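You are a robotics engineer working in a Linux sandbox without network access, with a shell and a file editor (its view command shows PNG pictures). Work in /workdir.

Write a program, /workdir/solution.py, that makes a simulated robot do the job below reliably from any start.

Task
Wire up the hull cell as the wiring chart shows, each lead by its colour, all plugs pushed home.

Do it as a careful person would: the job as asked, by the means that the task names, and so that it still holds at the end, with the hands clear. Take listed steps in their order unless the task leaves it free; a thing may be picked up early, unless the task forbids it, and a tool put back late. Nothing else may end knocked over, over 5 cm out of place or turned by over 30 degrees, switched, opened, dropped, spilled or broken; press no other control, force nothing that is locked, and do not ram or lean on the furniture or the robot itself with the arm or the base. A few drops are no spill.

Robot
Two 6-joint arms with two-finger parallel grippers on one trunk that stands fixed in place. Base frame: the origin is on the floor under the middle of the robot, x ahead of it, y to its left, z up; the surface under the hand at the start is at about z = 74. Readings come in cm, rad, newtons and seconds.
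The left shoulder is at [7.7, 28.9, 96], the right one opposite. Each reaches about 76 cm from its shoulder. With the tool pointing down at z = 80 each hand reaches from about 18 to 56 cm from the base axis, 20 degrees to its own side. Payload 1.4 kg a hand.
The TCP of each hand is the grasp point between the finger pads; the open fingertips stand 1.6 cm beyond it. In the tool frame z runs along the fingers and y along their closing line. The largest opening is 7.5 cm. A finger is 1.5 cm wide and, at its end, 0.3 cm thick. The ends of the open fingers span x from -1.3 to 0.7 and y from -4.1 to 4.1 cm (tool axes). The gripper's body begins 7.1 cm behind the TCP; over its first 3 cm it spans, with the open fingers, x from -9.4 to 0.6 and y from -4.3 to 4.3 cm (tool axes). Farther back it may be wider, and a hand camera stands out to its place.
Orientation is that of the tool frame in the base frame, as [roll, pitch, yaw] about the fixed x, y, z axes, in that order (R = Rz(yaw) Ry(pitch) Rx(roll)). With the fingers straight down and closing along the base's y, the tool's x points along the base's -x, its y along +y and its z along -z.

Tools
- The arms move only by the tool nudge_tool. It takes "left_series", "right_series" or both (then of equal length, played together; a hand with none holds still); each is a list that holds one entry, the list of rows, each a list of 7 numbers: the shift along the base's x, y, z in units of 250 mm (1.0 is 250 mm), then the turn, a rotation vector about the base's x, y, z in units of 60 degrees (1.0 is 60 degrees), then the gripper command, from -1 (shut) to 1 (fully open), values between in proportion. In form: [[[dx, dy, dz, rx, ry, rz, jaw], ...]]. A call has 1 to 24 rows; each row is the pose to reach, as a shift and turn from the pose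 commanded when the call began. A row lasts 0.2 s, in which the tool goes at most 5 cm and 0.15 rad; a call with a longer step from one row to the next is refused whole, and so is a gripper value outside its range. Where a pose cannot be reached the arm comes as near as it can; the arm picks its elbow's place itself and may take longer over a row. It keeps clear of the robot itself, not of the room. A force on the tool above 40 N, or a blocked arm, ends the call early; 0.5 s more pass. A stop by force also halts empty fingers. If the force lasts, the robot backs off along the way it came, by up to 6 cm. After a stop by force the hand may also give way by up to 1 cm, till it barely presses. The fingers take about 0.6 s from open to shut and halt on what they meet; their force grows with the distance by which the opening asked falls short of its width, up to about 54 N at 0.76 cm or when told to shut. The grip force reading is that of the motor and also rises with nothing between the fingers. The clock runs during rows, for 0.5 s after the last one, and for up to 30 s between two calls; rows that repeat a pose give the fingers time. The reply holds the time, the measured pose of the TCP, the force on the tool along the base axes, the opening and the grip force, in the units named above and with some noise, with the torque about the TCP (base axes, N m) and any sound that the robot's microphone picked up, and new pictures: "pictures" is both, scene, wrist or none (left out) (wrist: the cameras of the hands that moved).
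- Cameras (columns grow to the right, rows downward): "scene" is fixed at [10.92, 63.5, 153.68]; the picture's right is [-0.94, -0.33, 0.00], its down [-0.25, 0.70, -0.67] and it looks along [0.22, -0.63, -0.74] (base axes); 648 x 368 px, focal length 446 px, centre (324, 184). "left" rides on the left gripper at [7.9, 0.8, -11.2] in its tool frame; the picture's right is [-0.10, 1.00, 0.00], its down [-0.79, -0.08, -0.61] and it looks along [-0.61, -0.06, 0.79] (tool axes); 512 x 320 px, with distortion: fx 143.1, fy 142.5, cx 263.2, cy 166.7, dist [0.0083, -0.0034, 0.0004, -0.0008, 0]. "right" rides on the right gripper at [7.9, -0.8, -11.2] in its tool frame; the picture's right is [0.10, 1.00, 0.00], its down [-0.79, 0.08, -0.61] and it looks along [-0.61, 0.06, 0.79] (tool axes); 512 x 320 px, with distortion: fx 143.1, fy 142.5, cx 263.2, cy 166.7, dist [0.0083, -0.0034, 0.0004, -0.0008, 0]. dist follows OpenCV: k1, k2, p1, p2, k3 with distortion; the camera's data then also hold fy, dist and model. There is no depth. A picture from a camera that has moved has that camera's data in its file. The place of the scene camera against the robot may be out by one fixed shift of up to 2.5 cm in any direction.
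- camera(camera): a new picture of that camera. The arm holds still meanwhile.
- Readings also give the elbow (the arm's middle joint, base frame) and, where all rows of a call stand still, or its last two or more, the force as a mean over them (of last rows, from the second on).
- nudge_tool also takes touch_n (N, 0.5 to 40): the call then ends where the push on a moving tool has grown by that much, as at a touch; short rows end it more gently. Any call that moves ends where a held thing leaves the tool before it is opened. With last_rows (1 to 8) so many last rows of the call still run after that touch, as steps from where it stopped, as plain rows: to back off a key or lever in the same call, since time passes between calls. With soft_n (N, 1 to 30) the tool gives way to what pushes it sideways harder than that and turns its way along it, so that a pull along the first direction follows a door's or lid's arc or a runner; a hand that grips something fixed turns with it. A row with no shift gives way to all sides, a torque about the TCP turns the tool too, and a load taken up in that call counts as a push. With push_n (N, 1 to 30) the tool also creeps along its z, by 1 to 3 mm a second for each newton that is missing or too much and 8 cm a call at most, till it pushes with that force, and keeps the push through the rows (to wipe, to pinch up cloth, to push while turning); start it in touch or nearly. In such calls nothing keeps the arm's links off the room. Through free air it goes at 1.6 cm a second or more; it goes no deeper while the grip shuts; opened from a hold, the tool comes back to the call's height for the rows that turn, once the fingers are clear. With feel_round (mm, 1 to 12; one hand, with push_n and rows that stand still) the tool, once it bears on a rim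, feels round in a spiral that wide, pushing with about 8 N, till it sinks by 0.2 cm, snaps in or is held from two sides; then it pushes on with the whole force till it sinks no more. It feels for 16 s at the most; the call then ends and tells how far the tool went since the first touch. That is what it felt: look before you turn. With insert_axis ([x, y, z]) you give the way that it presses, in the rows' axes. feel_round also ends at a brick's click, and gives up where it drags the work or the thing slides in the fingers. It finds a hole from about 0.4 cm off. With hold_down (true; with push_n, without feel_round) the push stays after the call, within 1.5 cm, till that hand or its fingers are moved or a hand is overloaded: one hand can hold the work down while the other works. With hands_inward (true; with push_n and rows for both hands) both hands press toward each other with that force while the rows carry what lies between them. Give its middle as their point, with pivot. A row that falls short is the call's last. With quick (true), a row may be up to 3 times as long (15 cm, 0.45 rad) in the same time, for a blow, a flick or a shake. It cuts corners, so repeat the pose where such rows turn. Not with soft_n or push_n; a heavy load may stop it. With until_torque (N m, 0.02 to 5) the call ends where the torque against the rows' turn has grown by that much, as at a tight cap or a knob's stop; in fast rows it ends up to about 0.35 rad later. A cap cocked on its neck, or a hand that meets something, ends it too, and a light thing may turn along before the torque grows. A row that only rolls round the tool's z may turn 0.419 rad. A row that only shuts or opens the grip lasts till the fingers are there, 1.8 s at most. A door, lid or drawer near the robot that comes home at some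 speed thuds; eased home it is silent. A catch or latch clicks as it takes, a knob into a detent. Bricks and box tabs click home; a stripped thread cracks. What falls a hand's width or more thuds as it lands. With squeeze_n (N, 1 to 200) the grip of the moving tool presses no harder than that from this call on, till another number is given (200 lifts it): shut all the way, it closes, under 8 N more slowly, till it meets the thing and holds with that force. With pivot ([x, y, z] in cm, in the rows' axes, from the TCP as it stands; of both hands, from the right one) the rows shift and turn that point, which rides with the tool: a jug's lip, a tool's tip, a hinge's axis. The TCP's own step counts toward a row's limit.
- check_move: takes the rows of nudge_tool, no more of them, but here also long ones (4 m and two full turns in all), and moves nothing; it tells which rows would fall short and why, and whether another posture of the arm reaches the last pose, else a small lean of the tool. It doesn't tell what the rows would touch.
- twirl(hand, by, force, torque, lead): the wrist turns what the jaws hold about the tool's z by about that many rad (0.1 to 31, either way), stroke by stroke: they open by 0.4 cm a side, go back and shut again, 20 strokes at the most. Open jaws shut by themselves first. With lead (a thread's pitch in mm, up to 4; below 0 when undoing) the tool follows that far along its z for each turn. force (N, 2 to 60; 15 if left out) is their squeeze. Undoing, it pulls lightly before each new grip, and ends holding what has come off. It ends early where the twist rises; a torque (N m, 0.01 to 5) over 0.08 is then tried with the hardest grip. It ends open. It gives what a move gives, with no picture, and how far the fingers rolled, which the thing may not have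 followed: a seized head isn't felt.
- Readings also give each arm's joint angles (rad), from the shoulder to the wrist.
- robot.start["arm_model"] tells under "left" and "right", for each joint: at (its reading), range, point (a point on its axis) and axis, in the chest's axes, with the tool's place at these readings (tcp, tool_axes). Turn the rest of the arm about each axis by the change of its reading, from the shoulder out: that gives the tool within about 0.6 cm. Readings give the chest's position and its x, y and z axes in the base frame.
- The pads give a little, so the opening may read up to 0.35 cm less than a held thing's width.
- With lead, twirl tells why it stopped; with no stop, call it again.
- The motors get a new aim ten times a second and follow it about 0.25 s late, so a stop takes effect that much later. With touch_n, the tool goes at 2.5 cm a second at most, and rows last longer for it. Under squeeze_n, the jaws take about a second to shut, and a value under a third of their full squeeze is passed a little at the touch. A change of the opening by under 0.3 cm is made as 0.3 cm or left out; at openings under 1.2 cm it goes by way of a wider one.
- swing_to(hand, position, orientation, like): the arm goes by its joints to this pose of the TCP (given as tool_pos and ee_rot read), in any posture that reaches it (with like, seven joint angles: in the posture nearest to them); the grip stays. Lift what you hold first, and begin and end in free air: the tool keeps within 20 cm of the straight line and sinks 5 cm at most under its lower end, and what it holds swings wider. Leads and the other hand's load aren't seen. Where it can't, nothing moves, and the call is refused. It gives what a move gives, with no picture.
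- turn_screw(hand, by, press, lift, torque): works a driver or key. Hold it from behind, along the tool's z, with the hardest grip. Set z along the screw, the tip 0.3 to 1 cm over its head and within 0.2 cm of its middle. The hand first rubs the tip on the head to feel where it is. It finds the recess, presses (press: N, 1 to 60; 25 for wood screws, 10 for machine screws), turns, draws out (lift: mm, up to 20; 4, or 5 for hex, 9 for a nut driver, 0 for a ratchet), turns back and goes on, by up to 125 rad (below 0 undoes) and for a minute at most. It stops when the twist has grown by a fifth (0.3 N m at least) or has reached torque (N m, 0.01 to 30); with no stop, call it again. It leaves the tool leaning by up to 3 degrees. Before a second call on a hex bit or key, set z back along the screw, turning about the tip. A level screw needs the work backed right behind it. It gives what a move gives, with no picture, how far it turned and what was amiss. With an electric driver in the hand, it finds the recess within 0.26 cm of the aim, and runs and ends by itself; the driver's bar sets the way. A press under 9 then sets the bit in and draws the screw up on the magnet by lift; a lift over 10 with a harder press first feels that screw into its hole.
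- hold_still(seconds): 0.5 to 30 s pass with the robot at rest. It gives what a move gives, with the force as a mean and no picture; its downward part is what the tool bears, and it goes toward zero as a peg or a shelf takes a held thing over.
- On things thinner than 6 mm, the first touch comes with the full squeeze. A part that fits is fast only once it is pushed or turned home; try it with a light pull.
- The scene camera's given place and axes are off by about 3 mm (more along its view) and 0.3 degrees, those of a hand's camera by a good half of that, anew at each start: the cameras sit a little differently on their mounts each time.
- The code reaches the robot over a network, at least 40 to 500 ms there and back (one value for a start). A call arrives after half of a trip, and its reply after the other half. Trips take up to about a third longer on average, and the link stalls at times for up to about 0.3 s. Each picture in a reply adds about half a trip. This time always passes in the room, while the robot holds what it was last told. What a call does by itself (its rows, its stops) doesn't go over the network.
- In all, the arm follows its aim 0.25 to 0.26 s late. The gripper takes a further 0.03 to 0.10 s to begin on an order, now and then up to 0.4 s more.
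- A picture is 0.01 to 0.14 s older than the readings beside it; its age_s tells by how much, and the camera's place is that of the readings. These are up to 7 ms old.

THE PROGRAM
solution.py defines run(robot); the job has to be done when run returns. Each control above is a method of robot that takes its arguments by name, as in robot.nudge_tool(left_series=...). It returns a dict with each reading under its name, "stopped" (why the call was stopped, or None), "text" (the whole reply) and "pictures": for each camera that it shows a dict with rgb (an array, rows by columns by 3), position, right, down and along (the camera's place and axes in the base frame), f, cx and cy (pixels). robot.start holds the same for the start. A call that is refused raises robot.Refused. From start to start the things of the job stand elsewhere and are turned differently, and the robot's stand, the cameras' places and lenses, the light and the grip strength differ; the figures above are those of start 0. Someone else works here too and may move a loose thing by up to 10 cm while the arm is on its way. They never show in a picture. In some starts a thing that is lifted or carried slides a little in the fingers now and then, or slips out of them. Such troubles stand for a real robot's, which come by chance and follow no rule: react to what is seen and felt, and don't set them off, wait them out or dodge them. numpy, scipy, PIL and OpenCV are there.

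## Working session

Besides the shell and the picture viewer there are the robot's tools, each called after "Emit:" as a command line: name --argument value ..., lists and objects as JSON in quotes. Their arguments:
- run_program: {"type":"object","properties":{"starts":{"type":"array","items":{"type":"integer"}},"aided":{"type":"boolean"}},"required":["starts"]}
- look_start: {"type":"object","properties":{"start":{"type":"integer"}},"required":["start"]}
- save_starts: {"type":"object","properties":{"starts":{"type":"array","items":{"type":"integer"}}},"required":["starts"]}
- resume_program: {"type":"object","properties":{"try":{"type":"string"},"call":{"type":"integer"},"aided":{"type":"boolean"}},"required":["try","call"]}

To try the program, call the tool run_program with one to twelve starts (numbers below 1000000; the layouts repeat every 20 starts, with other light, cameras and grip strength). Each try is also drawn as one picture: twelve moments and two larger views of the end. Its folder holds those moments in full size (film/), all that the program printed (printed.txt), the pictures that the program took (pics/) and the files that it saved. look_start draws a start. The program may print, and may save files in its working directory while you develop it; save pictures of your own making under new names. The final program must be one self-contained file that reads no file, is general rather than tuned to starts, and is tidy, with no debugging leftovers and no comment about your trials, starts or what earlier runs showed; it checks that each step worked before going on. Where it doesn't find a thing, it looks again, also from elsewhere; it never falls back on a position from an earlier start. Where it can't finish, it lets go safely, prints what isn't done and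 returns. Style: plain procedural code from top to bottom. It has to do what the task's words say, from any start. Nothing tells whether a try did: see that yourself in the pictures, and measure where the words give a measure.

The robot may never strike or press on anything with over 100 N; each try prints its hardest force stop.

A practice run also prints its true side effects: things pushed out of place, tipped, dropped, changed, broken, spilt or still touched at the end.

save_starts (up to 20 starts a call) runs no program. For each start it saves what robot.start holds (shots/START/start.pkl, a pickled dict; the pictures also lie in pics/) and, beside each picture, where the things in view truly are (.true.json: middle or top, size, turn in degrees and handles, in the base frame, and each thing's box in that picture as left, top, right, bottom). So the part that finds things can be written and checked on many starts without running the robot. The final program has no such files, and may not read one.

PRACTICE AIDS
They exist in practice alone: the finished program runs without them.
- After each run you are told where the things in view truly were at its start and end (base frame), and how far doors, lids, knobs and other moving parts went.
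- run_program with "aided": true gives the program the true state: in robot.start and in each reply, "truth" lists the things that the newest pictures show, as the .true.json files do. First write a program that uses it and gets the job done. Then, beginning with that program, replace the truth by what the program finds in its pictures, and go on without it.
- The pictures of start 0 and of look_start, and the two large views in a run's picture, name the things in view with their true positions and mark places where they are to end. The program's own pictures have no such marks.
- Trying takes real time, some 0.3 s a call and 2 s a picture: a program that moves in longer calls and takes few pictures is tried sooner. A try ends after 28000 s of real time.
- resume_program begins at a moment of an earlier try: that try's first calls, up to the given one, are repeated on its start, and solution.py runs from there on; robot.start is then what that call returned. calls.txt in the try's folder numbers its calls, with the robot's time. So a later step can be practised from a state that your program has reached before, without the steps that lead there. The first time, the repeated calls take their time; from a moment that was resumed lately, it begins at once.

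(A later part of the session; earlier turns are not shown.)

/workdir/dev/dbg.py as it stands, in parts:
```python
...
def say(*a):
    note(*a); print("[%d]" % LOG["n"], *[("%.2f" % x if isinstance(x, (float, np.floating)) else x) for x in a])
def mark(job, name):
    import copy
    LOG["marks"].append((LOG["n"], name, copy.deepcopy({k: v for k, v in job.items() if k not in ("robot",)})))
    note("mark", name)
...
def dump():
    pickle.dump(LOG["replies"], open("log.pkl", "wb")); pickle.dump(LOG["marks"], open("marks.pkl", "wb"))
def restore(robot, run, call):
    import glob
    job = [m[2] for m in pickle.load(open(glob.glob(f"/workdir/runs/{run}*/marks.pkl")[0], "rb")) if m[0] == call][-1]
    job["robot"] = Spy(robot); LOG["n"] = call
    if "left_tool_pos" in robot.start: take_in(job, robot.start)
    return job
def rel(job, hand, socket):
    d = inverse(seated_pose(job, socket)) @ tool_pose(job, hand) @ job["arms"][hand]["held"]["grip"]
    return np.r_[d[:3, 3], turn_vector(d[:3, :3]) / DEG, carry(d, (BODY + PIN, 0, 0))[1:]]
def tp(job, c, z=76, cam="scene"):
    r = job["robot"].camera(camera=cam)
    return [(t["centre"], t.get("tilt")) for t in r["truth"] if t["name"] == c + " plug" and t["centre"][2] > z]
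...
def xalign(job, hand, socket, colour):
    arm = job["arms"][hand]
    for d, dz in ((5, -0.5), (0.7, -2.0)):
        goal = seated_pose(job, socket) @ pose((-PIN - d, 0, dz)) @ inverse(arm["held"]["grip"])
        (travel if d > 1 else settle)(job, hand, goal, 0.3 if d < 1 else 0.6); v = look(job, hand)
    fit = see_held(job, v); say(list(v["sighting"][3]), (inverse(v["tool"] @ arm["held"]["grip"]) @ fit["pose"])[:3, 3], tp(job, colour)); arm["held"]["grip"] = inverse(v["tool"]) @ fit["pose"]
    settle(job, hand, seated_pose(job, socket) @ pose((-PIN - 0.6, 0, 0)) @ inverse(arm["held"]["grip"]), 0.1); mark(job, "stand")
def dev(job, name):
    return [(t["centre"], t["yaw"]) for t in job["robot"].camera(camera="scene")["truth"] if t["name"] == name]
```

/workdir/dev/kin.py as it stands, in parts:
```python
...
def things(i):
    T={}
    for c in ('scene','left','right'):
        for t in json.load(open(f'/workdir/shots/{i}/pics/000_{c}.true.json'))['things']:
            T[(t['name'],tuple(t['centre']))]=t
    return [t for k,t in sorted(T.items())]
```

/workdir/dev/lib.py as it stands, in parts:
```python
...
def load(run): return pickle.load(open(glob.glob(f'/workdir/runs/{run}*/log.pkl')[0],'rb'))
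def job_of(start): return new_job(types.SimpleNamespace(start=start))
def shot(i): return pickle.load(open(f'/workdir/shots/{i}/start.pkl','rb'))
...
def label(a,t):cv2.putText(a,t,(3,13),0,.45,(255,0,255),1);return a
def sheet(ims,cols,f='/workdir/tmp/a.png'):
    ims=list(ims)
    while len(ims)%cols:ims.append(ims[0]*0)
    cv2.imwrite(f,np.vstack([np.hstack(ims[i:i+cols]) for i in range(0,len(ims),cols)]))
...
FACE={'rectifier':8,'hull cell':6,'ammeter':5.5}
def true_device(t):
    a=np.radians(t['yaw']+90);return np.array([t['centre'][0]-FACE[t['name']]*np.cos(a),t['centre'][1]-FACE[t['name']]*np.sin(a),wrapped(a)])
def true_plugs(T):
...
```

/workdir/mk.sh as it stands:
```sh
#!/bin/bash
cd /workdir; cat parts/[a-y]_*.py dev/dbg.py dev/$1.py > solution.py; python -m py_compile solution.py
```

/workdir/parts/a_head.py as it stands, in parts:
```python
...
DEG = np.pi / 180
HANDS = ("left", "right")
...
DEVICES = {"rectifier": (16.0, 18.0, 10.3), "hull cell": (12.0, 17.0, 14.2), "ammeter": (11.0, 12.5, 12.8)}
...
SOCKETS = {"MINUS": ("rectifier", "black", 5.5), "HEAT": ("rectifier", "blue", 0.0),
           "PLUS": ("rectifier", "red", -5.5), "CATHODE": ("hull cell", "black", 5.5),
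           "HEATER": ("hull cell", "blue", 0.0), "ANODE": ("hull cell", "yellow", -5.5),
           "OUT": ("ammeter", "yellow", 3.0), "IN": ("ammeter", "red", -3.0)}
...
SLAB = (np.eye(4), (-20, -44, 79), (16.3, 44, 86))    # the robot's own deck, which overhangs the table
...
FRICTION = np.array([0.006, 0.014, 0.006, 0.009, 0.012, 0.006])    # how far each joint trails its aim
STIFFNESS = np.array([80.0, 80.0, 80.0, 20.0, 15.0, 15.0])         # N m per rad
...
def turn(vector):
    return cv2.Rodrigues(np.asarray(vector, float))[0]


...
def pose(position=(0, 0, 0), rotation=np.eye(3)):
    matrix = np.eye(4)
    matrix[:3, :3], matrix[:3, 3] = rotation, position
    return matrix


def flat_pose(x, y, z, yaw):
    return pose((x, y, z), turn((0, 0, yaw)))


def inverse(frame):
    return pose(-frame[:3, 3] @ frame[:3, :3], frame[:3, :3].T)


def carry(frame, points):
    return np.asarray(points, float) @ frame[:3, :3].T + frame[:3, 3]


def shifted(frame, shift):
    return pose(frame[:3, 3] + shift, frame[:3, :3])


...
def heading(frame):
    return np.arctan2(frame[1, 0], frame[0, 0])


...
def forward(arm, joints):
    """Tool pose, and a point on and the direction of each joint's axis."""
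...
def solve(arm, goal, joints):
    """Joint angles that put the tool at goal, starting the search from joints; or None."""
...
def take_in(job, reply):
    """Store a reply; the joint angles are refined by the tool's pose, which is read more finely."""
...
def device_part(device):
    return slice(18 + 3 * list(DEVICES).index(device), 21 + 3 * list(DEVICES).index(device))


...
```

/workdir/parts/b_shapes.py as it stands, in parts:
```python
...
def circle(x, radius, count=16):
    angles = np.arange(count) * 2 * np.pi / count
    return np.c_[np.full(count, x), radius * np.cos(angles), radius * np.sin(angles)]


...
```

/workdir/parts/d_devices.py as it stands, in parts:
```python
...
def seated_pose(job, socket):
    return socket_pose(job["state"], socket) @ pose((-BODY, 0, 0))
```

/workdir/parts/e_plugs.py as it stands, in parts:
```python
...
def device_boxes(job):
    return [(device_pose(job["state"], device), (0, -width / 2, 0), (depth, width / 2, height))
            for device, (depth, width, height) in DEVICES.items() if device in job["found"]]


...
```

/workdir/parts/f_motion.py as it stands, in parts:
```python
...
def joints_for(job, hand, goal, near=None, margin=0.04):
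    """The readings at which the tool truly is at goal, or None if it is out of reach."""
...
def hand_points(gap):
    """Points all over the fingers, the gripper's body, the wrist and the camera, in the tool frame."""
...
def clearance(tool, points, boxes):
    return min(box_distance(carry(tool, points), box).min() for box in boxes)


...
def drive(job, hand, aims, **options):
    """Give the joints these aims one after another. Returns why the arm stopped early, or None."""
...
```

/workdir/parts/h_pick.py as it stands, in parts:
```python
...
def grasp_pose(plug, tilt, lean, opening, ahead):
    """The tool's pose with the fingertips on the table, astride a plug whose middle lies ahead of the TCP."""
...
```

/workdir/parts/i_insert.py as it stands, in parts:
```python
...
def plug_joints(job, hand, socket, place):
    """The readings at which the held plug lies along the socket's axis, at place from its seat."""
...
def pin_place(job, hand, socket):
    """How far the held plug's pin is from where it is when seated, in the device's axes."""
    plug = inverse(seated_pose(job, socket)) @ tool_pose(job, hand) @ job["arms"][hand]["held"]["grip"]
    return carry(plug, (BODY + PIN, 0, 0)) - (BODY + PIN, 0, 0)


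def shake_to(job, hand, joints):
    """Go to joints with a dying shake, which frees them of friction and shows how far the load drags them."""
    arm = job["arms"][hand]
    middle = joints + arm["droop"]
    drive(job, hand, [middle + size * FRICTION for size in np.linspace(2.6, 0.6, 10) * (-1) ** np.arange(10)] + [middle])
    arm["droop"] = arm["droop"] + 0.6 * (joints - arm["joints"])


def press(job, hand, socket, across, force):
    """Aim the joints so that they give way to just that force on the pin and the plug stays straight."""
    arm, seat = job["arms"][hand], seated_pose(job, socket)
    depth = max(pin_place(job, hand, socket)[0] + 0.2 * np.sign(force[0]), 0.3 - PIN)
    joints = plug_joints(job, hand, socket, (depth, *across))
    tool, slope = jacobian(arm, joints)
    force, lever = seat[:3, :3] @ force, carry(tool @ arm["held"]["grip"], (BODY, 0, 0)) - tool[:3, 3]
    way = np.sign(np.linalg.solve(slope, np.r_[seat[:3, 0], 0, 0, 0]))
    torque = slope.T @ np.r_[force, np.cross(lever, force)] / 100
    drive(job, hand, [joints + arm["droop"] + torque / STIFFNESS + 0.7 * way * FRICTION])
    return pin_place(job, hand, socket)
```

Emit:
resume_program --try "017_start0" --call 60 --aided true

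```text
start 0: the program ran to its end; ended at 156 s after 50 calls; force stops 0; side effects: hc yellow lead b is still touched; picture: runs/021_start0/film.png
truly, at the start (base frame, cm): red lead middle [19.5, -0.8, 74.3]; red plug middle [18.5, 26.9, 74.7], turned 66.0 degrees; red plug middle [20.2, -28.5, 74.7], turned 100.0 degrees; yellow lead middle [23.6, 3.4, 74.3]; yellow plug middle [23.0, 23.1, 74.7], turned 125.0 degrees; yellow plug middle [24.3, -16.3, 74.7], turned 102.0 degrees; black lead middle [43.1, 14.0, 74.3]; black plug middle [46.4, 37.5, 74.7], turned 7.0 degrees; black plug middle [39.7, -9.4, 74.7], turned 56.0 degrees; blue lead middle [35.3, 2.8, 74.3]; blue plug middle [34.0, 26.4, 74.7], turned 97.0 degrees; blue plug middle [36.8, -20.9, 74.7], turned 95.0 degrees; ammeter middle [49.6, -18.4, 80.4], turned -106.0 degrees; rectifier middle [54.1, 21.0, 79.1], turned -87.0 degrees; hull cell middle [53.6, 1.4, 81.1], turned -91.0 degrees; green specimen middle [33.5, 46.0, 75.2], turned 58.0 degrees
truly, at the end (base frame, cm): red lead middle [19.5, -0.8, 74.3]; red plug middle [18.5, 26.9, 74.7], turned 66.0 degrees; red plug middle [20.2, -28.5, 74.7], turned 100.0 degrees; yellow lead middle [31.3, -0.3, 76.1]; yellow plug middle [22.0, 16.5, 74.7], turned 50.0 degrees; yellow plug middle [45.7, -11.8, 79.7], turned -94.0 degrees; black lead middle [43.1, 14.0, 74.3]; black plug middle [46.4, 37.5, 74.7], turned 7.0 degrees; black plug middle [39.7, -9.4, 74.7], turned 56.0 degrees; blue lead middle [35.3, 2.8, 74.3]; blue plug middle [34.0, 26.4, 74.7], turned 97.0 degrees; blue plug middle [36.8, -20.9, 74.7], turned 95.0 degrees; ammeter middle [51.5, -18.2, 80.4], turned -123.0 degrees; hull cell middle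 [53.6, 1.4, 81.1], turned -91.0 degrees; wiring chart middle [73.0, 3.4, 91.8], turned -89.0 degrees; rectifier middle [54.1, 21.0, 79.1], turned -87.0 degrees
[61] [1.02 0.84 1.55 0.09 2.07 0.51] [([49.6, -18.4, 80.4], -106.0)]
[67] ['CATHODE', 'HEATER', 'ANODE', 'OUT', 'IN'] [-0.    0.04  0.  ] [([41.5, -13.2, 76.2], 91)]
[76] [-1.23 -0.12  0.63] [-1.12 -0.08  0.68] [-1.03  0.02  0.69]
[81] [-1.22 -0.21  0.6 ] [-1.13 -0.11  0.7 ] [-1.01 -0.02  0.73]
[86] [-1.22 -0.14  0.49] [-1.13 -0.05  0.49] [-0.99  0.06  0.55]
[91] [-1.21  0.03  0.34] [-1.13  0.11  0.33] [-1.02  0.2   0.38]
[96] [-1.23 -0.01  0.33] [-1.13  0.1   0.39] [-1.    0.21  0.44]
[101] [-1.2  -0.15  0.43] [-1.1  -0.05  0.54] [-0.98  0.06  0.57]
[104] 12 [-0.95  0.58  0.25  0.92  0.43  0.99  0.63  0.23] [-12.7, 8.1, -1.7]  [([49.6, -18.4, 80.4], -106.0)]
[106] 14 [-0.66  0.86  0.52  1.2   1.14  0.74  0.9   0.46] [-13.5, 7.8, -0.1]  [([49.8, -18.4, 80.4], -108.0)]
[108] 16 [-0.26  1.1   0.81  1.21  1.43  0.87  1.15  0.74] [-16.1, 11.6, 0.0]  [([50.0, -18.3, 80.4], -110.0)]
[110] 18 [ 1.84  2.48  1.63  1.37 -0.75  3.55  2.67  1.68] [-13.4, 13.1, 0.2]  [([51.5, -18.2, 80.4], -123.0)]
```

```bash
cd /workdir/dev; cat > t16.py <<'EOF'
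import lib
from lib import *
run=sys.argv[1];a,b=int(sys.argv[2]),int(sys.argv[3]);hand=sys.argv[4];socket=sys.argv[5]
L=load(run);M=pickle.load(open(glob.glob(f'/workdir/runs/{run}*/marks.pkl')[0],'rb'))
job=M[0][2];n0=M[0][0];arm=job['arms'][hand];first=int(sys.argv[6])
aim=arm['aim'];cmd=forward(arm,aim)[0]
for i,(name,kw,r) in enumerate(L):
    n=first+i
    if n<=n0 or name!='nudge_tool':continue
    row=np.array(kw[hand+'_series'][0][-1]);cmd=pose(cmd[:3,3]+row[:3]*25,turn(row[3:6]*60*DEG)@cmd[:3,:3]);aim=solve(arm,cmd,aim)
    q0=arm['joints'];take_in(job,r)
    if a<=n<=b:print(n,len(kw[hand+'_series'][0]),pin_place(job,hand,socket),'lead',((aim-arm['joints'])*1e3).round(0),'dq',((arm['joints']-q0)*1e3).round(0),r[hand+'_ft_force'])
EOF
python t16.py 021 69 92 left OUT 60
```

```text
71 15 [-1.86 -0.01  0.29] lead [ 1.  2.  3.  3. -3.  3.] dq [-2. -5.  4. -9.  8. -5.] [0.0, 0.8, 0.1]
72 15 [-2.01  0.13 -0.04] lead [ 2. -0.  2.  3. -4.  2.] dq [-0.  4.  3.  2. -1.  3.] [-0.4, 1.4, -0.9]
73 15 [-1.99  0.09  0.08] lead [-0.  4. -2.  4. -4.  3.] dq [ 2. -2. -1.  1. -2. -2.] [-1.1, 1.5, -0.4]
74 2 [-1.23 -0.12  0.63] lead [ -8.  27. -13.  -7.  -6.  -5.] dq [-14.  10. -41.  24.  -9.  -8.] [-5.8, 5.1, 1.0]
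75 2 [-1.12 -0.08  0.68] lead [-23.  20. -24. -41.  15.  -5.] dq [-2.  1. -5.  3.  1. -1.] [-9.0, 6.3, 1.5]
76 2 [-1.03  0.02  0.69] lead [-42.  12. -38. -90.  42.  -7.] dq [-2.  3. -8.  9.  0. -0.] [-15.0, 10.3, 1.6]
77 3 [-2.27  0.28 -0.51] lead [  4.  -9.  12. -12.   4.   8.] dq [ 17.  -6.  51. -24.   1.   8.] [4.6, -4.2, -2.0]
78 15 [-1.96  0.17 -0.19] lead [-0. -1. -1.  5. -5. -1.] dq [ -0.  -1.  -1. -13.   7.   5.] [0.4, 0.5, -0.8]
79 2 [-1.22 -0.21  0.6 ] lead [ -8.  26. -20.   7.  -5.  -8.] dq [-13.   2. -32.  13. -11. -10.] [-5.2, 5.5, 1.2]
80 2 [-1.13 -0.11  0.7 ] lead [-23.  21. -31. -34.  18.  -6.] dq [-2. -0. -6.  9. -1. -4.] [-9.0, 8.7, 0.9]
81 2 [-1.01 -0.02  0.73] lead [ -42.    7.  -25. -105.   44.   -7.] dq [ -3.   8. -26.  32.   2.  -1.] [-12.8, 8.4, 0.9]
82 3 [-2.2   0.31 -0.69] lead [  7. -15.  13.  -9.  10.   5.] dq [ 15.  -5.  63. -42.  -4.  12.] [3.7, -5.6, -2.0]
83 15 [-1.92 -0.02  0.2 ] lead [-2.  3.  2.  2. -5. -1.] dq [  4. -11.  -2.  -7.  13.   2.] [0.3, -0.4, 0.4]
84 2 [-1.22 -0.14  0.49] lead [ -9.  26. -21.   9.  -5.  -5.] dq [-15.   9. -25.   4. -11. -13.] [-5.3, 5.7, 1.0]
85 2 [-1.13 -0.05  0.49] lead [-24.  14. -14. -52.  16.  -6.] dq [ -2.   8. -24.  30.   1.  -1.] [-8.5, 6.7, 0.7]
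86 2 [-0.99  0.06  0.55] lead [-41.   8. -29. -99.  49.  -7.] dq [-5.  0. -6.  7. -6. -1.] [-10.4, 4.9, 0.2]
87 3 [-2.45  0.45 -0.87] lead [  5. -14.  16. -26.  11.   6.] dq [ 18.  -6.  56. -19.   1.  10.] [3.4, -5.6, -2.3]
88 15 [-1.74 -0.04  0.17] lead [-0.  1.  9.  3. -2.  0.] dq [  1.  -8.  -6. -24.  10.   2.] [1.2, -2.9, -0.1]
89 2 [-1.21  0.03  0.34] lead [ -5.  22. -11.  -2.  -1.  -5.] dq [-15.   9. -26.  17.  -8. -10.] [-4.8, 5.2, 1.8]
90 2 [-1.13  0.11  0.33] lead [-21.  12. -11. -54.  19.  -5.] dq [ -2.   6. -17.  21.   2.  -1.] [-7.0, 4.5, 2.0]
91 2 [-1.02  0.2   0.38] lead [-40.   4. -26. -99.  45.  -5.] dq [-2.  2. -5.  5.  2. -2.] [-13.6, 10.0, 2.6]
92 3 [-2.39  0.58 -1.  ] lead [  5. -15.   9.  -7.   6.   9.] dq [ 18.  -8.  66. -38.   2.   9.] [3.0, -4.6, -1.1]
```

```bash
cd /workdir; python - <<'EOF'
import re
s=open('parts/i_insert.py').read()
s=s.replace('def press(job, hand, socket, across, force):','def press(job, hand, socket, across, force, shakes=10, size=(2.4, 1.0)):')
s=s.replace('''    way = np.sign(np.linalg.solve(slope, np.r_[seat[:3, 0], 0, 0, 0]))
''','')
s=s.replace('''    drive(job, hand, [joints + arm["droop"] + torque / STIFFNESS + 0.7 * way * FRICTION])
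''','''    middle = joints + arm["droop"] + torque / STIFFNESS
    drive(job, hand, [middle + a * FRICTION for a in np.linspace(*size, shakes) * (-1) ** np.arange(shakes)] + [middle])
''')
open('parts/i_insert.py','w').write(s)
EOF
cat > dev/x5.py <<'EOF'
def run(robot):
    job = restore(robot, "017", 60)
    try:
        hand, colour, socket = "left", "yellow", "OUT"; arm = job["arms"][hand]; arm["droop"] = np.zeros(6)
        xalign(job, hand, socket, colour)
        for _ in range(2): shake_to(job, hand, plug_joints(job, hand, socket, (-2.1, 0, 0)))
        for off in ((0.3, 0), (0, 0.3), (-0.3, 0), (0, -0.3), (0, 0), (0, 0)):
            shake_to(job, hand, plug_joints(job, hand, socket, (-1.9, *off)))
            target = np.zeros(2); aim = np.array(off, float); out = []
            for k in range(5):
                p = press(job, hand, socket, aim, (1, 0, 0)); out.append(p)
                if p[0] > -1.0: break
                aim += 0.8 * (target - p[1:])
            out.append(press(job, hand, socket, p[1:], (6, 0, 0))); say(*out)
            if off != (0, 0) or out[-1][0] < -0.9:
                drive(job, hand, [plug_joints(job, hand, socket, (-2.5, *p[1:])) + arm["droop"]])
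            else: break
        across = p[1:]; mark(job, "entered")
        for f in range(7, 20, 1):
            p = press(job, hand, socket, across, (f, 0, 0), 6); r = job["reply"]
            say(f, rel(job, hand, socket), r[hand + "_ft_force"], r.get("heard", ""), dev(job, "ammeter"))
            if r.get("heard") or p[0] > 1.0: break
        mark(job, "in")
    except Exception: say(traceback.format_exc())
    finally: dump()
EOF
./mk.sh x5
```

```text
(no output)
```

Emit:
resume_program --try "017_start0" --call 60 --aided true

```text
start 0: the program ran to its end; ended at 231 s after 62 calls; force stops 0; side effects: hc yellow lead b is still touched; picture: runs/022_start0/film.png
truly, at the start (base frame, cm): red lead middle [19.5, -0.8, 74.3]; red plug middle [18.5, 26.9, 74.7], turned 66.0 degrees; red plug middle [20.2, -28.5, 74.7], turned 100.0 degrees; yellow lead middle [23.6, 3.4, 74.3]; yellow plug middle [23.0, 23.1, 74.7], turned 125.0 degrees; yellow plug middle [24.3, -16.3, 74.7], turned 102.0 degrees; black lead middle [43.1, 14.0, 74.3]; black plug middle [46.4, 37.5, 74.7], turned 7.0 degrees; black plug middle [39.7, -9.4, 74.7], turned 56.0 degrees; blue lead middle [35.3, 2.8, 74.3]; blue plug middle [34.0, 26.4, 74.7], turned 97.0 degrees; blue plug middle [36.8, -20.9, 74.7], turned 95.0 degrees; ammeter middle [49.6, -18.4, 80.4], turned -106.0 degrees; rectifier middle [54.1, 21.0, 79.1], turned -87.0 degrees; hull cell middle [53.6, 1.4, 81.1], turned -91.0 degrees; green specimen middle [33.5, 46.0, 75.2], turned 58.0 degrees
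truly, at the end (base frame, cm): red lead middle [19.5, -0.8, 74.3]; red plug middle [18.5, 26.9, 74.7], turned 66.0 degrees; red plug middle [20.2, -28.5, 74.7], turned 100.0 degrees; yellow lead middle [30.4, -0.6, 75.6]; yellow plug middle [22.0, 16.6, 74.7], turned 46.0 degrees; yellow plug middle [44.6, -12.9, 78.3], turned -57.0 degrees; black lead middle [43.1, 14.0, 74.3]; black plug middle [46.4, 37.5, 74.7], turned 7.0 degrees; black plug middle [39.7, -9.4, 74.7], turned 56.0 degrees; blue lead middle [35.3, 2.8, 74.3]; blue plug middle [34.0, 26.4, 74.7], turned 97.0 degrees; blue plug middle [36.8, -20.9, 74.7], turned 95.0 degrees; ammeter middle [50.4, -18.1, 80.4], turned -111.0 degrees; hull cell middle [53.6, 1.4, 81.1], turned -91.0 degrees; wiring chart middle [73.0, 3.4, 91.8], turned -89.0 degrees; rectifier middle [54.1, 21.0, 79.1], turned -87.0 degrees
[66] ['CATHODE', 'HEATER', 'ANODE', 'OUT', 'IN'] [-0.01  0.05  0.04] [([41.5, -13.3, 76.2], 91)]
[78] [-1.09  0.04  0.15] [-0.93  0.03  0.08] [-0.64  0.16  0.18]
[84] [-1.21  0.03  0.25] [-1.24  0.02 -0.09] [-0.99  0.02  0.11] [-0.67  0.17  0.16]
[91] [-1.23 -0.3  -0.12] [-1.26  0.25 -0.27] [-1.01  0.05  0.15] [-0.96  0.01  0.11] [-0.63  0.18  0.16]
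[99] [-1.22 -0.1  -0.09] [-1.23  0.21 -0.34] [-1.19  0.18 -0.27] [-1.    0.02  0.19] [-0.96  0.05  0.1 ] [-0.61  0.17  0.17]
[104] [-1.05 -0.14  0.15] [-0.86  0.05  0.11] [-0.6   0.18  0.2 ]
[106] 7 [-0.5   0.2   0.24 -0.01  0.77 -0.24  0.19  0.2 ] [-5.8, 3.7, -0.8]  [([49.6, -18.4, 80.4], -106.0)]
[108] 8 [-0.16  0.24  0.22 -0.57  0.73 -0.12  0.23  0.18] [-4.5, 2.0, -2.5]  [([49.6, -18.4, 80.4], -106.0)]
[110] 9 [ 0.    0.25  0.27 -0.37  1.   -0.08  0.24  0.22] [-3.5, -1.9, -1.0]  [([49.6, -18.4, 80.4], -106.0)]
[112] 10 [ 0.1   0.31  0.23  0.12  1.04 -0.01  0.31  0.18] [-6.9, 3.7, -0.7]  [([49.6, -18.4, 80.4], -106.0)]
[114] 11 [ 0.15  0.27  0.26  0.16  1.09 -0.01  0.27  0.2 ] [-7.5, 2.6, -1.8]  [([49.6, -18.4, 80.4], -106.0)]
[116] 12 [0.18 0.33 0.25 0.18 1.1  0.01 0.33 0.2 ] [-9.8, 4.1, -1.0]  [([49.6, -18.4, 80.4], -106.0)]
[118] 13 [ 0.26  0.37  0.28  0.23  1.18 -0.08  0.37  0.22] [-9.2, 2.7, 0.0]  [([49.6, -18.4, 80.4], -106.0)]
[120] 14 [0.79 0.99 0.3  0.8  1.08 0.08 1.   0.24] [-8.1, 3.7, -0.7]  [([50.1, -18.2, 80.4], -110.0)]
[122] 15 [ 1.16  1.27  0.34  1.7   1.47 -0.29  1.26  0.26] [-9.0, 6.3, -0.5]  [([50.4, -18.1, 80.4], -111.0)]
```

```bash
cd /workdir/dev; cat ../runs/015_start0/printed.txt | tail -22; python - <<'EOF'
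from lib import *
for run,dev,off,c in (('015','rectifier',0,'blue'),('022','ammeter',3,'yellow')):
  for i,(n,kw,r) in enumerate(load(run)):
    if 'truth' in r and n=='camera':
        T=r['truth'];d=[t for t in T if t['name']==dev];p=[t for t in T if t['name']==c+' plug' and t['centre'][2]>77]
        if d and p:
            x,y,a=true_device(d[0]);print(run,i,carry(inverse(flat_pose(x,y,78.2,a)),p[0]['centre'])-(0,off,0),p[0]['tilt'],p[0]['yaw'])
    if r.get('heard'):print(run,i,r['heard'],r['text'][:600])
EOF
```

```text
[62] [-2.17 -0.04  0.14  0.03  0.06 -0.24 -0.05  0.13]
[63] 0 [-1.31 -0.04  0.11  0.11  0.23  0.01 -0.04  0.09] lag [ -5.62  19.36  -6.35  -7.22 -10.68  -6.37] ff [0. 0. 0. 0. 0. 0.] [-2.9, -0.6, 0.6] None 
[64] 2 [-1.24 -0.06  0.12  0.34  0.37 -0.15 -0.07  0.1 ] lag [ -8.98  13.87  -9.9  -34.13  -5.82  -2.65] ff [ -2.97  -4.1   -9.79 -19.32   6.48  -0.27] [-3.3, -1.2, 1.8] None 
[65] 4 [-1.1  -0.02  0.14  0.33  0.35 -0.05 -0.03  0.12] lag [ -9.83   9.12 -17.49 -54.51   2.39  -2.93] ff [ -5.94  -8.21 -19.59 -38.65  12.94  -0.55] [-5.7, 0.2, -0.2] None 
[66] [([43.4, 20.4, 78.3], 90)]
[67] 6 [-0.92 -0.04  0.09  0.07  0.43 -0.04 -0.04  0.07] lag [-10.13   2.43 -25.55 -72.86  13.73  -4.61] ff [ -8.91 -12.33 -29.39 -58.02  19.32  -0.82] [-6.1, -0.2, -0.3] None 
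[68] 8 [-0.74 -0.02  0.14  0.17  0.42 -0.01 -0.03  0.12] lag [-13.74   0.24 -35.15 -94.9   17.25  -4.57] ff [-11.88 -16.45 -39.19 -77.45  25.59  -1.1 ] [-8.6, -0.2, 0.1] None 
[69] 10 [-0.64 -0.05  0.17  0.21  0.54  0.01 -0.05  0.15] lag [ -18.54   -0.71  -44.88 -120.44   22.88   -6.86] ff [-14.85 -20.58 -49.   -96.9   31.79  -1.37] [-11.0, 1.0, 0.0] None 
[70] [([43.8, 20.4, 78.2], 89)]
[71] 12 [-0.21 -0.03  0.22  0.09  0.55  0.19 -0.02  0.19] lag [ -16.48  -10.51  -41.98 -146.14   31.78   -6.97] ff [ -17.82  -24.71  -58.81 -116.34   38.02   -1.65] [-8.4, -0.8, -1.4] None 
[72] 15 [-0.06  0.    0.23  0.23  0.85  0.03  0.    0.19] lag [ -22.87   -8.87  -63.13 -182.53   41.16   -6.54] ff [ -22.27  -30.96  -73.54 -145.76   46.84   -2.06] [-13.4, 0.9, 0.7] None 
[73] [([44.3, 20.4, 78.3], 89)]
[74] 18 [0.13 0.02 0.29 0.26 1.08 0.04 0.02 0.24] lag [ -25.78  -13.3   -72.22 -223.     51.89   -6.66] ff [ -26.73  -37.18  -88.26 -175.04   55.93   -2.47] [-17.8, 0.8, 0.7] None 
[75] 22 [ 0.56 -0.01  0.33  0.31  0.86  0.11 -0.01  0.28] lag [ -31.01  -27.02  -84.41 -260.72   59.78   -5.99] ff [ -32.66  -45.48 -107.88 -214.14   67.93   -3.02] [-16.5, -0.8, -0.6] None ['heard']
[76] [([44.8, 20.4, 78.3], 89)]
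015 4 [-2.72 -0.04  0.1 ] 90 63.0
015 8 [-2.32 -0.06  0.  ] 89 42.0
015 11 [-1.82 -0.09  0.1 ] 89 27.0
015 13 snap time: 102.2
left_tool_pos: [43.09, 20.48, 79.44]
left_ee_rot: [3.108, 0.784, 3.135]
left_ft_force: [-16.5, -0.8, -0.6]
left_moment: [-0.03, 0.04, 0.03]
left_finger_gap: 1.28
left_grip_force: 54.3
left_joint angles: [0.337, 0.356, 0.0, 2.44, -0.401, 1.834, 0.241]
left_elbow: [16.61, 26.31, 120.71]
right_tool_pos: [27.3, -44.07, 100.68]
right_ee_rot: [-3.116, 0.019, -2.862]
right_ft_force: [-1.4, 1.4, -1.5]
right_moment: [0.03, -0.09, -0.06]
right_finger_gap: 7.5
right_grip_force: 0.1
right_joint angles: [-0.464, 0.028, 0.0, 1.688, 1.395, 1.576, -0.742]
right_elbow: [8.41, -31.21, 122.4]
left jo
015 14 [-1.32 -0.11  0.1 ] 89 15.0
015 15 [-1.32 -0.11  0.1 ] 89 15.0
022 2 [-8.02 -0.11 -0.7 ] 91 -168.0
022 46 [-2.32 -0.04  0.1 ] 89 -6.0
022 48 [-1.91 -0.03  0.  ] 89 29.0
022 50 [-1.81  0.    0.1 ] 89 6.0
022 52 [-1.81  0.    0.1 ] 89 -18.0
022 54 [-1.81  0.    0.1 ] 89 -21.0
022 56 [-1.71  0.03  0.1 ] 89 -18.0
022 58 [-1.71  0.03  0.1 ] 88 -20.0
022 60 [-1.73 -0.1   0.1 ] 88 -43.0
022 62 [-1.78 -0.22  0.1 ] 88 -57.0
```

```bash
cd /workdir; cat > dev/x6.py <<'EOF'
def run(robot):
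    job = restore(robot, "022", 104)
    try:
        hand, colour, socket = "left", "yellow", "OUT"; arm = job["arms"][hand]
        across = np.array([0.15, 0.15])
        for f in (8, 10, 12, 13, 14, 15, 16, 17, 18, 19, 20, 22):
            p = press(job, hand, socket, across, (f, 0, -max(f - 10, 0) * 1.0), 6); r = job["reply"]
            say(f, rel(job, hand, socket), r[hand + "_ft_force"], r.get("heard", ""), dev(job, "ammeter"), tp(job, colour))
            if r.get("heard") or p[0] > 1.2: break
        mark(job, "in")
    except Exception: say(traceback.format_exc())
    finally: dump()
EOF
./mk.sh x6
```

```text
(no output)
```

Emit:
resume_program --try "022_start0" --call 104 --aided true

```text
start 0: the program ran to its end; ended at 231 s after 27 calls; force stops 0; side effects: hc yellow lead b is still touched; picture: runs/023_start0/film.png
truly, at the start (base frame, cm): red lead middle [19.5, -0.8, 74.3]; red plug middle [18.5, 26.9, 74.7], turned 66.0 degrees; red plug middle [20.2, -28.5, 74.7], turned 100.0 degrees; yellow lead middle [23.6, 3.4, 74.3]; yellow plug middle [23.0, 23.1, 74.7], turned 125.0 degrees; yellow plug middle [24.3, -16.3, 74.7], turned 102.0 degrees; black lead middle [43.1, 14.0, 74.3]; black plug middle [46.4, 37.5, 74.7], turned 7.0 degrees; black plug middle [39.7, -9.4, 74.7], turned 56.0 degrees; blue lead middle [35.3, 2.8, 74.3]; blue plug middle [34.0, 26.4, 74.7], turned 97.0 degrees; blue plug middle [36.8, -20.9, 74.7], turned 95.0 degrees; ammeter middle [49.6, -18.4, 80.4], turned -106.0 degrees; rectifier middle [54.1, 21.0, 79.1], turned -87.0 degrees; hull cell middle [53.6, 1.4, 81.1], turned -91.0 degrees; green specimen middle [33.5, 46.0, 75.2], turned 58.0 degrees
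truly, at the end (base frame, cm): red lead middle [19.5, -0.8, 74.3]; red plug middle [18.5, 26.9, 74.7], turned 66.0 degrees; red plug middle [20.2, -28.5, 74.7], turned 100.0 degrees; yellow lead middle [30.2, -1.0, 75.5]; yellow plug middle [22.0, 16.5, 74.7], turned 58.0 degrees; yellow plug middle [43.9, -13.7, 78.2], turned 30.0 degrees; black lead middle [43.1, 14.0, 74.3]; black plug middle [46.4, 37.5, 74.7], turned 7.0 degrees; black plug middle [39.7, -9.4, 74.7], turned 56.0 degrees; blue lead middle [35.3, 2.8, 74.3]; blue plug middle [34.0, 26.4, 74.7], turned 97.0 degrees; blue plug middle [36.8, -20.9, 74.7], turned 95.0 degrees; ammeter middle [49.6, -18.4, 80.4], turned -106.0 degrees; hull cell middle [53.6, 1.4, 81.1], turned -91.0 degrees; wiring chart middle [73.0, 3.4, 91.8], turned -89.0 degrees; rectifier middle [54.1, 21.0, 79.1], turned -87.0 degrees
[107] 8 [-0.21  0.23  0.22 -0.77  0.74 -0.1   0.22  0.18] [-3.6, 1.4, -1.8]  [([49.6, -18.4, 80.4], -106.0)] [([43.2, -13.5, 78.3], 89)]
[110] 10 [ 0.04  0.24  0.24 -0.75  0.93 -0.15  0.23  0.19] [-7.6, 3.5, -1.6]  [([49.6, -18.4, 80.4], -106.0)] [([43.4, -13.5, 78.3], 89)]
[113] 12 [ 0.09  0.27  0.23 -0.36  1.14 -0.12  0.26  0.17] [-7.9, 2.2, -0.2]  [([49.6, -18.4, 80.4], -106.0)] [([43.4, -13.5, 78.3], 89)]
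[116] 13 [ 0.17  0.28  0.2  -0.06  1.34 -0.19  0.27  0.13] [-11.2, 4.5, 2.4]  [([49.6, -18.4, 80.4], -106.0)] [([43.5, -13.5, 78.3], 88)]
[119] 14 [ 0.22  0.37  0.16  0.18  1.16 -0.04  0.37  0.1 ] [-9.0, -0.2, 2.9]  [([49.6, -18.4, 80.4], -106.0)] [([43.5, -13.5, 78.3], 89)]
[122] 15 [ 0.19  0.4   0.14  0.18  1.22 -0.06  0.39  0.08] [-11.2, 2.3, 4.6]  [([49.6, -18.4, 80.4], -106.0)] [([43.5, -13.5, 78.3], 89)]
[125] 16 [ 0.2   0.39  0.11  0.2   1.16 -0.13  0.39  0.04] [-12.0, 1.8, 4.6]  [([49.6, -18.4, 80.4], -106.0)] [([43.5, -13.5, 78.3], 89)]
[128] 17 [ 0.24  0.4   0.1   0.24  1.2  -0.12  0.4   0.03] [-13.2, 1.2, 5.2]  [([49.6, -18.4, 80.4], -106.0)] [([43.5, -13.6, 78.3], 89)]
[131] 18 [ 0.63  0.45  0.07 -0.59  0.99 -0.03  0.45  0.02] [-12.2, 3.8, 5.5] snap [([49.6, -18.4, 80.4], -106.0)] [([43.9, -13.7, 78.2], 89)]
```

```bash
cd /workdir/dev; cat kin.py | tail -12; python - <<'EOF'
from lib import *
import matplotlib; matplotlib.use('Agg')
EOF
python - <<'EOF'
import sys; sys.path.insert(0,'/workdir/dev')
from lib import *
job=job_of(shot(0));a=job['arms']['left'];print(a['low'],a['high'],a['at'],a['points'],a['axes'],a['tool'][:3,3])
ims=[]
COL={'red':(0,0,255),'blue':(255,0,0),'yellow':(0,200,220),'black':(0,0,0),'green':(0,160,0)}
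for st in range(20):
    T=things(st);im=np.full((230,400,3),255,np.uint8);P=lambda p:(int(215-p[1]*3.3),int(250-p[0]*3.3))
    for t in T:
        if t['name'] in FACE:
            x,y,yaw=true_device(t);d,w,h=DEVICES[t['name']];F=flat_pose(x,y,0,yaw)
            cv2.polylines(im,[np.array([P(p) for p in carry(F,[(0,-w/2,0),(0,w/2,0),(d,w/2,0),(d,-w/2,0)])])],True,(90,90,90))
        if 'specimen' in t['name']:cv2.circle(im,P(t['centre']),5,COL[t['name'].split()[0]],1)
        if 'lead' in t['name']:c=np.array(t['corners']);cv2.line(im,P(c[0]),P(c[2]),COL[t['name'].split()[0]],1)
    for c,p,d in true_plugs(T):cv2.line(im,P(p-2.8*d),P(p+3*d),COL[c],3)
    cv2.line(im,P((16.3,44)),P((16.3,-44)),(200,200,200));label(im,str(st));cv2.rectangle(im,(0,0),(399,229),(0,0,0));ims.append(im)
sheet(ims,4)
EOF
```

```text
        e=np.r_[(p-pp)/20,Rot.from_matrix(R@RR.T).as_rotvec()]
        if np.abs(e).max()<1e-4:break
        J=np.vstack([np.cross(axs,pp-pts).T/20,axs.T])
        dq=np.linalg.solve(J.T@J+1e-3*np.eye(6),J.T@e)
        q=np.clip(q+dq*min(1,.3/np.abs(dq).max()),lo,hi)
    return q,np.linalg.norm(e[:3])*20,np.linalg.norm(e[3:])
def things(i):
    T={}
    for c in ('scene','left','right'):
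        for t in json.load(open(f'/workdir/shots/{i}/pics/000_{c}.true.json'))['things']:
            T[(t['name'],tuple(t['centre']))]=t
    return [t for k,t in sorted(T.items())]
[-2.58 -1.54  0.03 -1.54  0.03 -2.06] [3.02 2.06 3.05 1.54 3.11 2.06] [0.55 0.29 1.44 1.41 1.56 0.55] [[  5.99  30.    91.89]
 [  7.69  28.95  95.98]
 [ 14.16  24.96 121.26]
 [ 35.56  11.76 123.32]
 [ 38.97   9.67 115.95]
 [ 35.61  11.7  112.39]] [[ 0.    0.   -1.  ]
 [ 0.52  0.85  0.  ]
 [ 0.52  0.85  0.  ]
 [ 0.52  0.85  0.  ]
 [ 0.85 -0.52  0.01]
 [-0.    0.01  1.  ]] [31.22 11.56 99.29]Traceback (most recent call last):
  File "<stdin>", line 2, in <module>
ModuleNotFoundError: No module named 'matplotlib'
```

View /workdir/tmp/a.png

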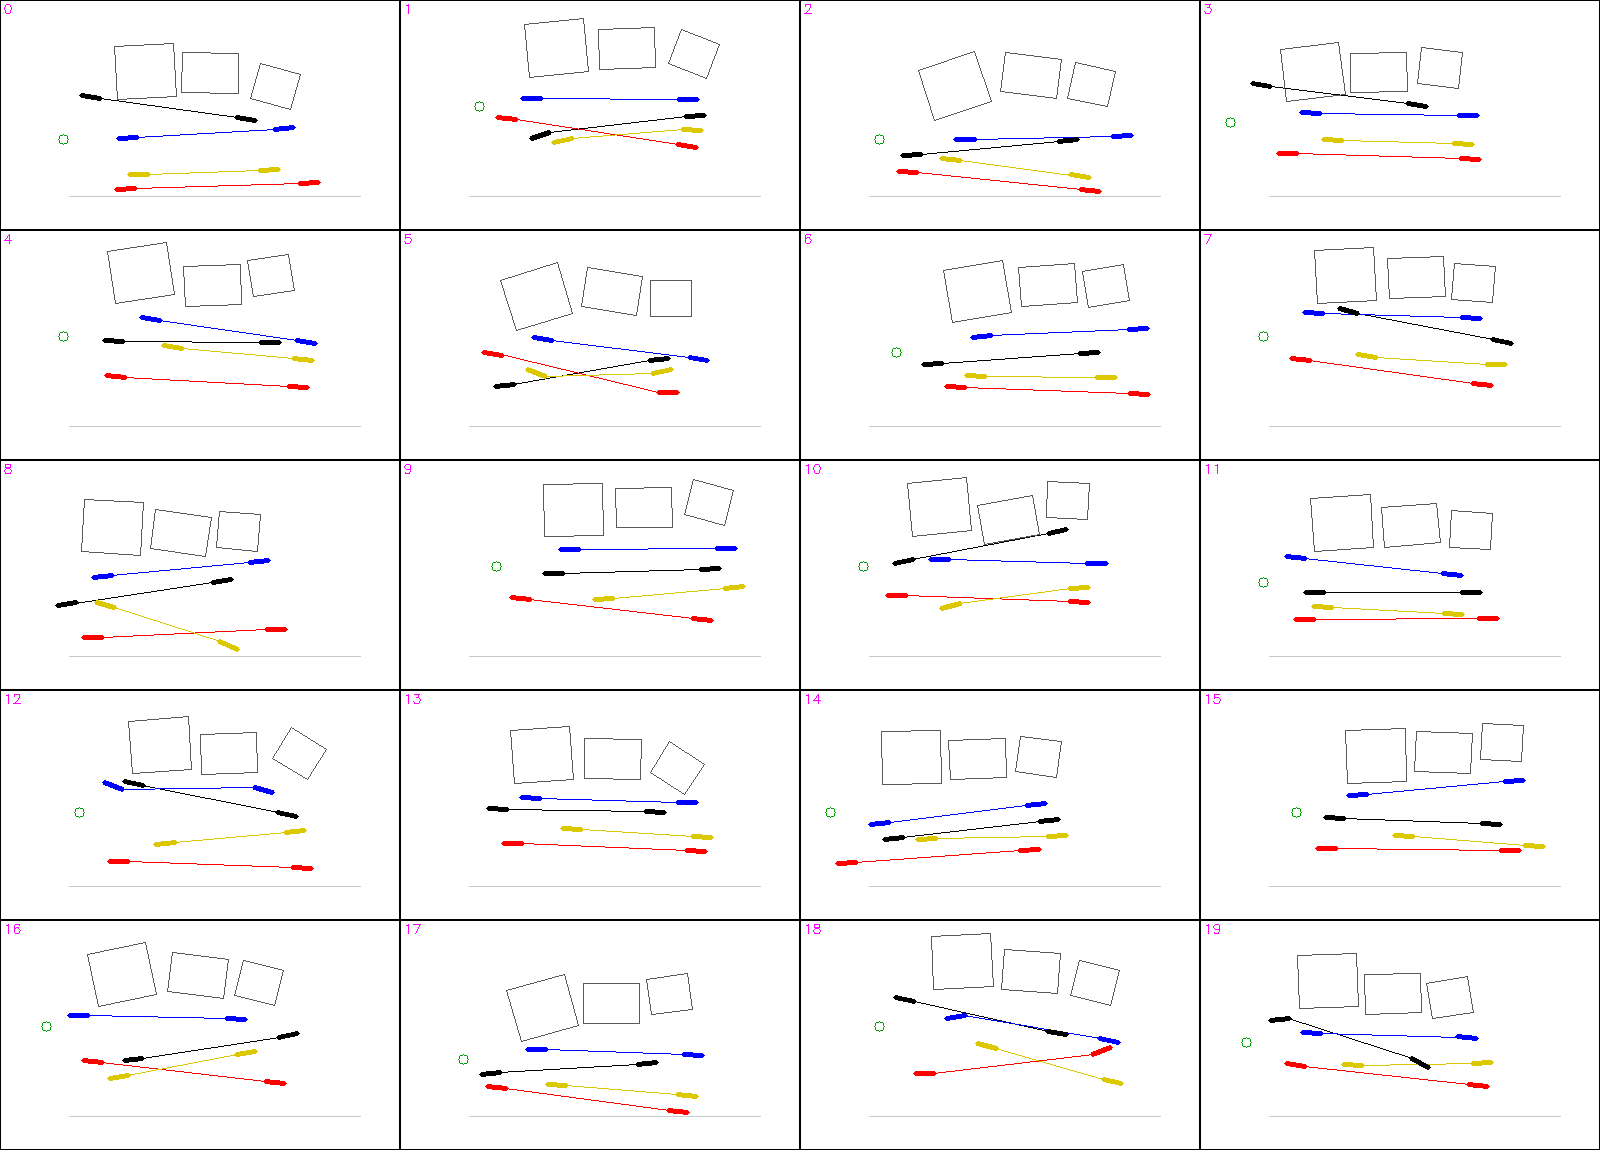

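```bash
cd /workdir/dev; cat > t17.py <<'EOF'
from lib import *
def truth_job(st):
    job=job_of(shot(st));T=things(st)
    for t in T:
        if t['name'] in FACE:job['state'][device_part(t['name'])]=true_device(t);job['found'].add(t['name'])
    plugs=[{'colour':c,'pose':flat_pose(p[0],p[1],74.7,np.arctan2(d[1],d[0]))} for c,p,d in true_plugs(T)]
    return job,plugs
GRIP=inverse(grasp_pose(flat_pose(0,0,74.7,0),46*DEG,0,1.3,1.8))@flat_pose(0,0,74.7,0)
if __name__=='__main__':
  for st in range(20):
    job,plugs=truth_job(st);s=''
    for so in SOCKETS:
        s+=' '+so[:3]+':'
        for h in HANDS:
            best=None
            for roll in (0,20,-20):
                Q=[joints_for(job,h,seated_pose(job,so)@pose(p,turn((roll*DEG,0,0)))@inverse(GRIP),None,0.1) for p in ((-6.4,0,0),(-2.1,0,-2),(1,0,0))]
                if all(q is not None for q in Q) and Q[2][2]>0.7: best=roll;break
            s+='' if best is None else h[0].upper() if best==0 else h[0]
    s+=' |'
    for p in sorted(plugs,key=lambda p:(p['colour'],-p['pose'][1,3])):
        s+=' '+p['colour'][:3]+('<' if heading(p['pose'])>0 else '>')
        for h in HANDS:
            for k,opts in enumerate(([(0,0)],[(a,0) for a in(12,-12,25,-25)],[(a,l) for a in(0,12,-12,25,-25) for l in (15,-15)])):
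                ok=False
                for a,l in opts:
                    g=grasp_pose(p['pose']@flat_pose(0,0,0,a*DEG),46*DEG,l*DEG,3.5,1.8);G=[g,shifted(g,(0,0,8))]
                    Q=[joints_for(job,h,x,None,0.08) for x in G]
                    if all(q is not None and q[2]>0.3 for q in Q) and min(clearance(x,hand_points(3.5),device_boxes(job)+[SLAB]) for x in G)>0.8:ok=True;break
                if ok:s+=h[0].upper()+str(k);break
    print(st,s)
EOF
python t17.py
```

```text
0  MIN:L HEA:Lr PLU:LR CAT:LR HEA:LR ANO:LR OUT:LR IN:LR | bla<L2 bla>L0 blu<L1R0 blu>L0R1 red< red>L2 yel<R0 yel>L0
1  MIN:L HEA:Lr PLU:LR CAT:LR HEA:LR ANO:LR OUT:lR IN:R | bla<R0 bla>L0R1 blu<L1R1 blu>L1R1 red<L0 red>L0 yel<R0 yel>L0R1
2  MIN:LR HEA:LR PLU:LR CAT:LR HEA:LR ANO:LR OUT:LR IN:lR | bla<L1R0 bla>L0R1 blu<R0 blu>L1R0 red<L2R0 red> yel<L2R0 yel>L0
3  MIN:L HEA:L PLU:Lr CAT:LR HEA:LR ANO:LR OUT:LR IN:LR | bla< bla>L2 blu<L1 blu>L0R1 red<L0 red>L0 yel<L1R0 yel>L0
4  MIN:L HEA:L PLU:Lr CAT:LR HEA:LR ANO:LR OUT:lR IN:R | bla<L0 bla>L0R1 blu<L1R0 blu>L1R1 red<L1R0 red>L0R2 yel<L1R0 yel>L0R1
5  MIN:Lr HEA:Lr PLU:LR CAT:LR HEA:LR ANO:LR OUT:LR IN:lR | bla<L1R0 bla>L0R1 blu<L1R0 blu>L0R1 red<L0 red>L0 yel<L0R0 yel>L0R1
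6  MIN:LR HEA:LR PLU:LR CAT:LR HEA:LR ANO:lR OUT:R IN:R | bla<L1R0 bla>L0R1 blu<R0 blu>R0 red<R0 red>R0 yel<R0 yel>L0R1
7  MIN:L HEA:L PLU:Lr CAT:LR HEA:LR ANO:LR OUT:lR IN:lR | bla<L2R2 bla>L1R1 blu<L1 blu>L1R1 red<L0 red>L0 yel<L1R0 yel>L0R1
8  MIN:L HEA:L PLU:L CAT:Lr HEA:LR ANO:LR OUT:LR IN:LR | bla<L0 bla>L0 blu<L0 blu>L2R2 red<L0 red>L0 yel<L0R0 yel>L1
9  MIN:Lr HEA:LR PLU:LR CAT:LR HEA:LR ANO:lR OUT:R IN:R | bla<L1R0 bla>L2R0 blu<L1R1 blu>R0 red<L1R0 red>L0R2 yel<R0 yel>R0
10  MIN:L HEA:L PLU:Lr CAT:LR HEA:LR ANO:LR OUT:lR IN:R | bla<L1 bla> blu<L1R1 blu>L1R1 red<L0 red>L0R2 yel<R0 yel>L0R1
11  MIN:L HEA:Lr PLU:LR CAT:LR HEA:LR ANO:LR OUT:LR IN:lR | bla<L1R0 bla>L0R2 blu<L2 blu>L0 red<L1R0 red>L0R2 yel<L1R0 yel>L0
12  MIN:Lr HEA:Lr PLU:LR CAT:LR HEA:LR ANO:LR OUT:lR IN:R | bla<L1R1 bla>L0R2 blu<L0 blu>L1 red<R0 red>L0 yel<R0 yel>L0R1
13  MIN:L HEA:Lr PLU:LR CAT:LR HEA:LR ANO:LR OUT:LR IN:LR | bla<L0 bla>L0 blu<L1R1 blu>L2R2 red<L1R0 red>L0R2 yel<R0 yel>L0R1
14  MIN:L HEA:L PLU:L CAT:LR HEA:LR ANO:LR OUT:LR IN:LR | bla<L0 bla>L0 blu<L0 blu>L0 red<L0 red>L0 yel<L1R0 yel>L0
15  MIN:LR HEA:LR PLU:LR CAT:LR HEA:LR ANO:LR OUT:R IN:R | bla<L1R0 bla>L0R1 blu<L2R2 blu>R0 red<L1R0 red>L0R1 yel<R0 yel>L2R0
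16  MIN:L HEA:L PLU:Lr CAT:Lr HEA:LR ANO:LR OUT:LR IN:LR | bla<L1R0 bla>L0R1 blu<L2 blu>L0 red<L0 red>L0 yel<L1R0 yel>L0R1
17  MIN:Lr HEA:LR PLU:LR CAT:LR HEA:LR ANO:LR OUT:LR IN:lR | bla<L0 bla>L0 blu<L1R1 blu>L0R1 red<L0R0 red> yel<R0 yel>L0
18  MIN:L HEA:Lr PLU:LR CAT:LR HEA:LR ANO:LR OUT:lR IN:R | bla<L1 bla>L0 blu<L1R0 blu>L1R1 red<L1R0 red>L0R0 yel<L1R0 yel>L0R2
19  MIN:L HEA:L PLU:Lr CAT:LR HEA:LR ANO:LR OUT:LR IN:lR | bla<L2 bla>L0 blu<L0 blu>L1 red<L0 red>L0 yel<L2R0 yel>L0R1
```

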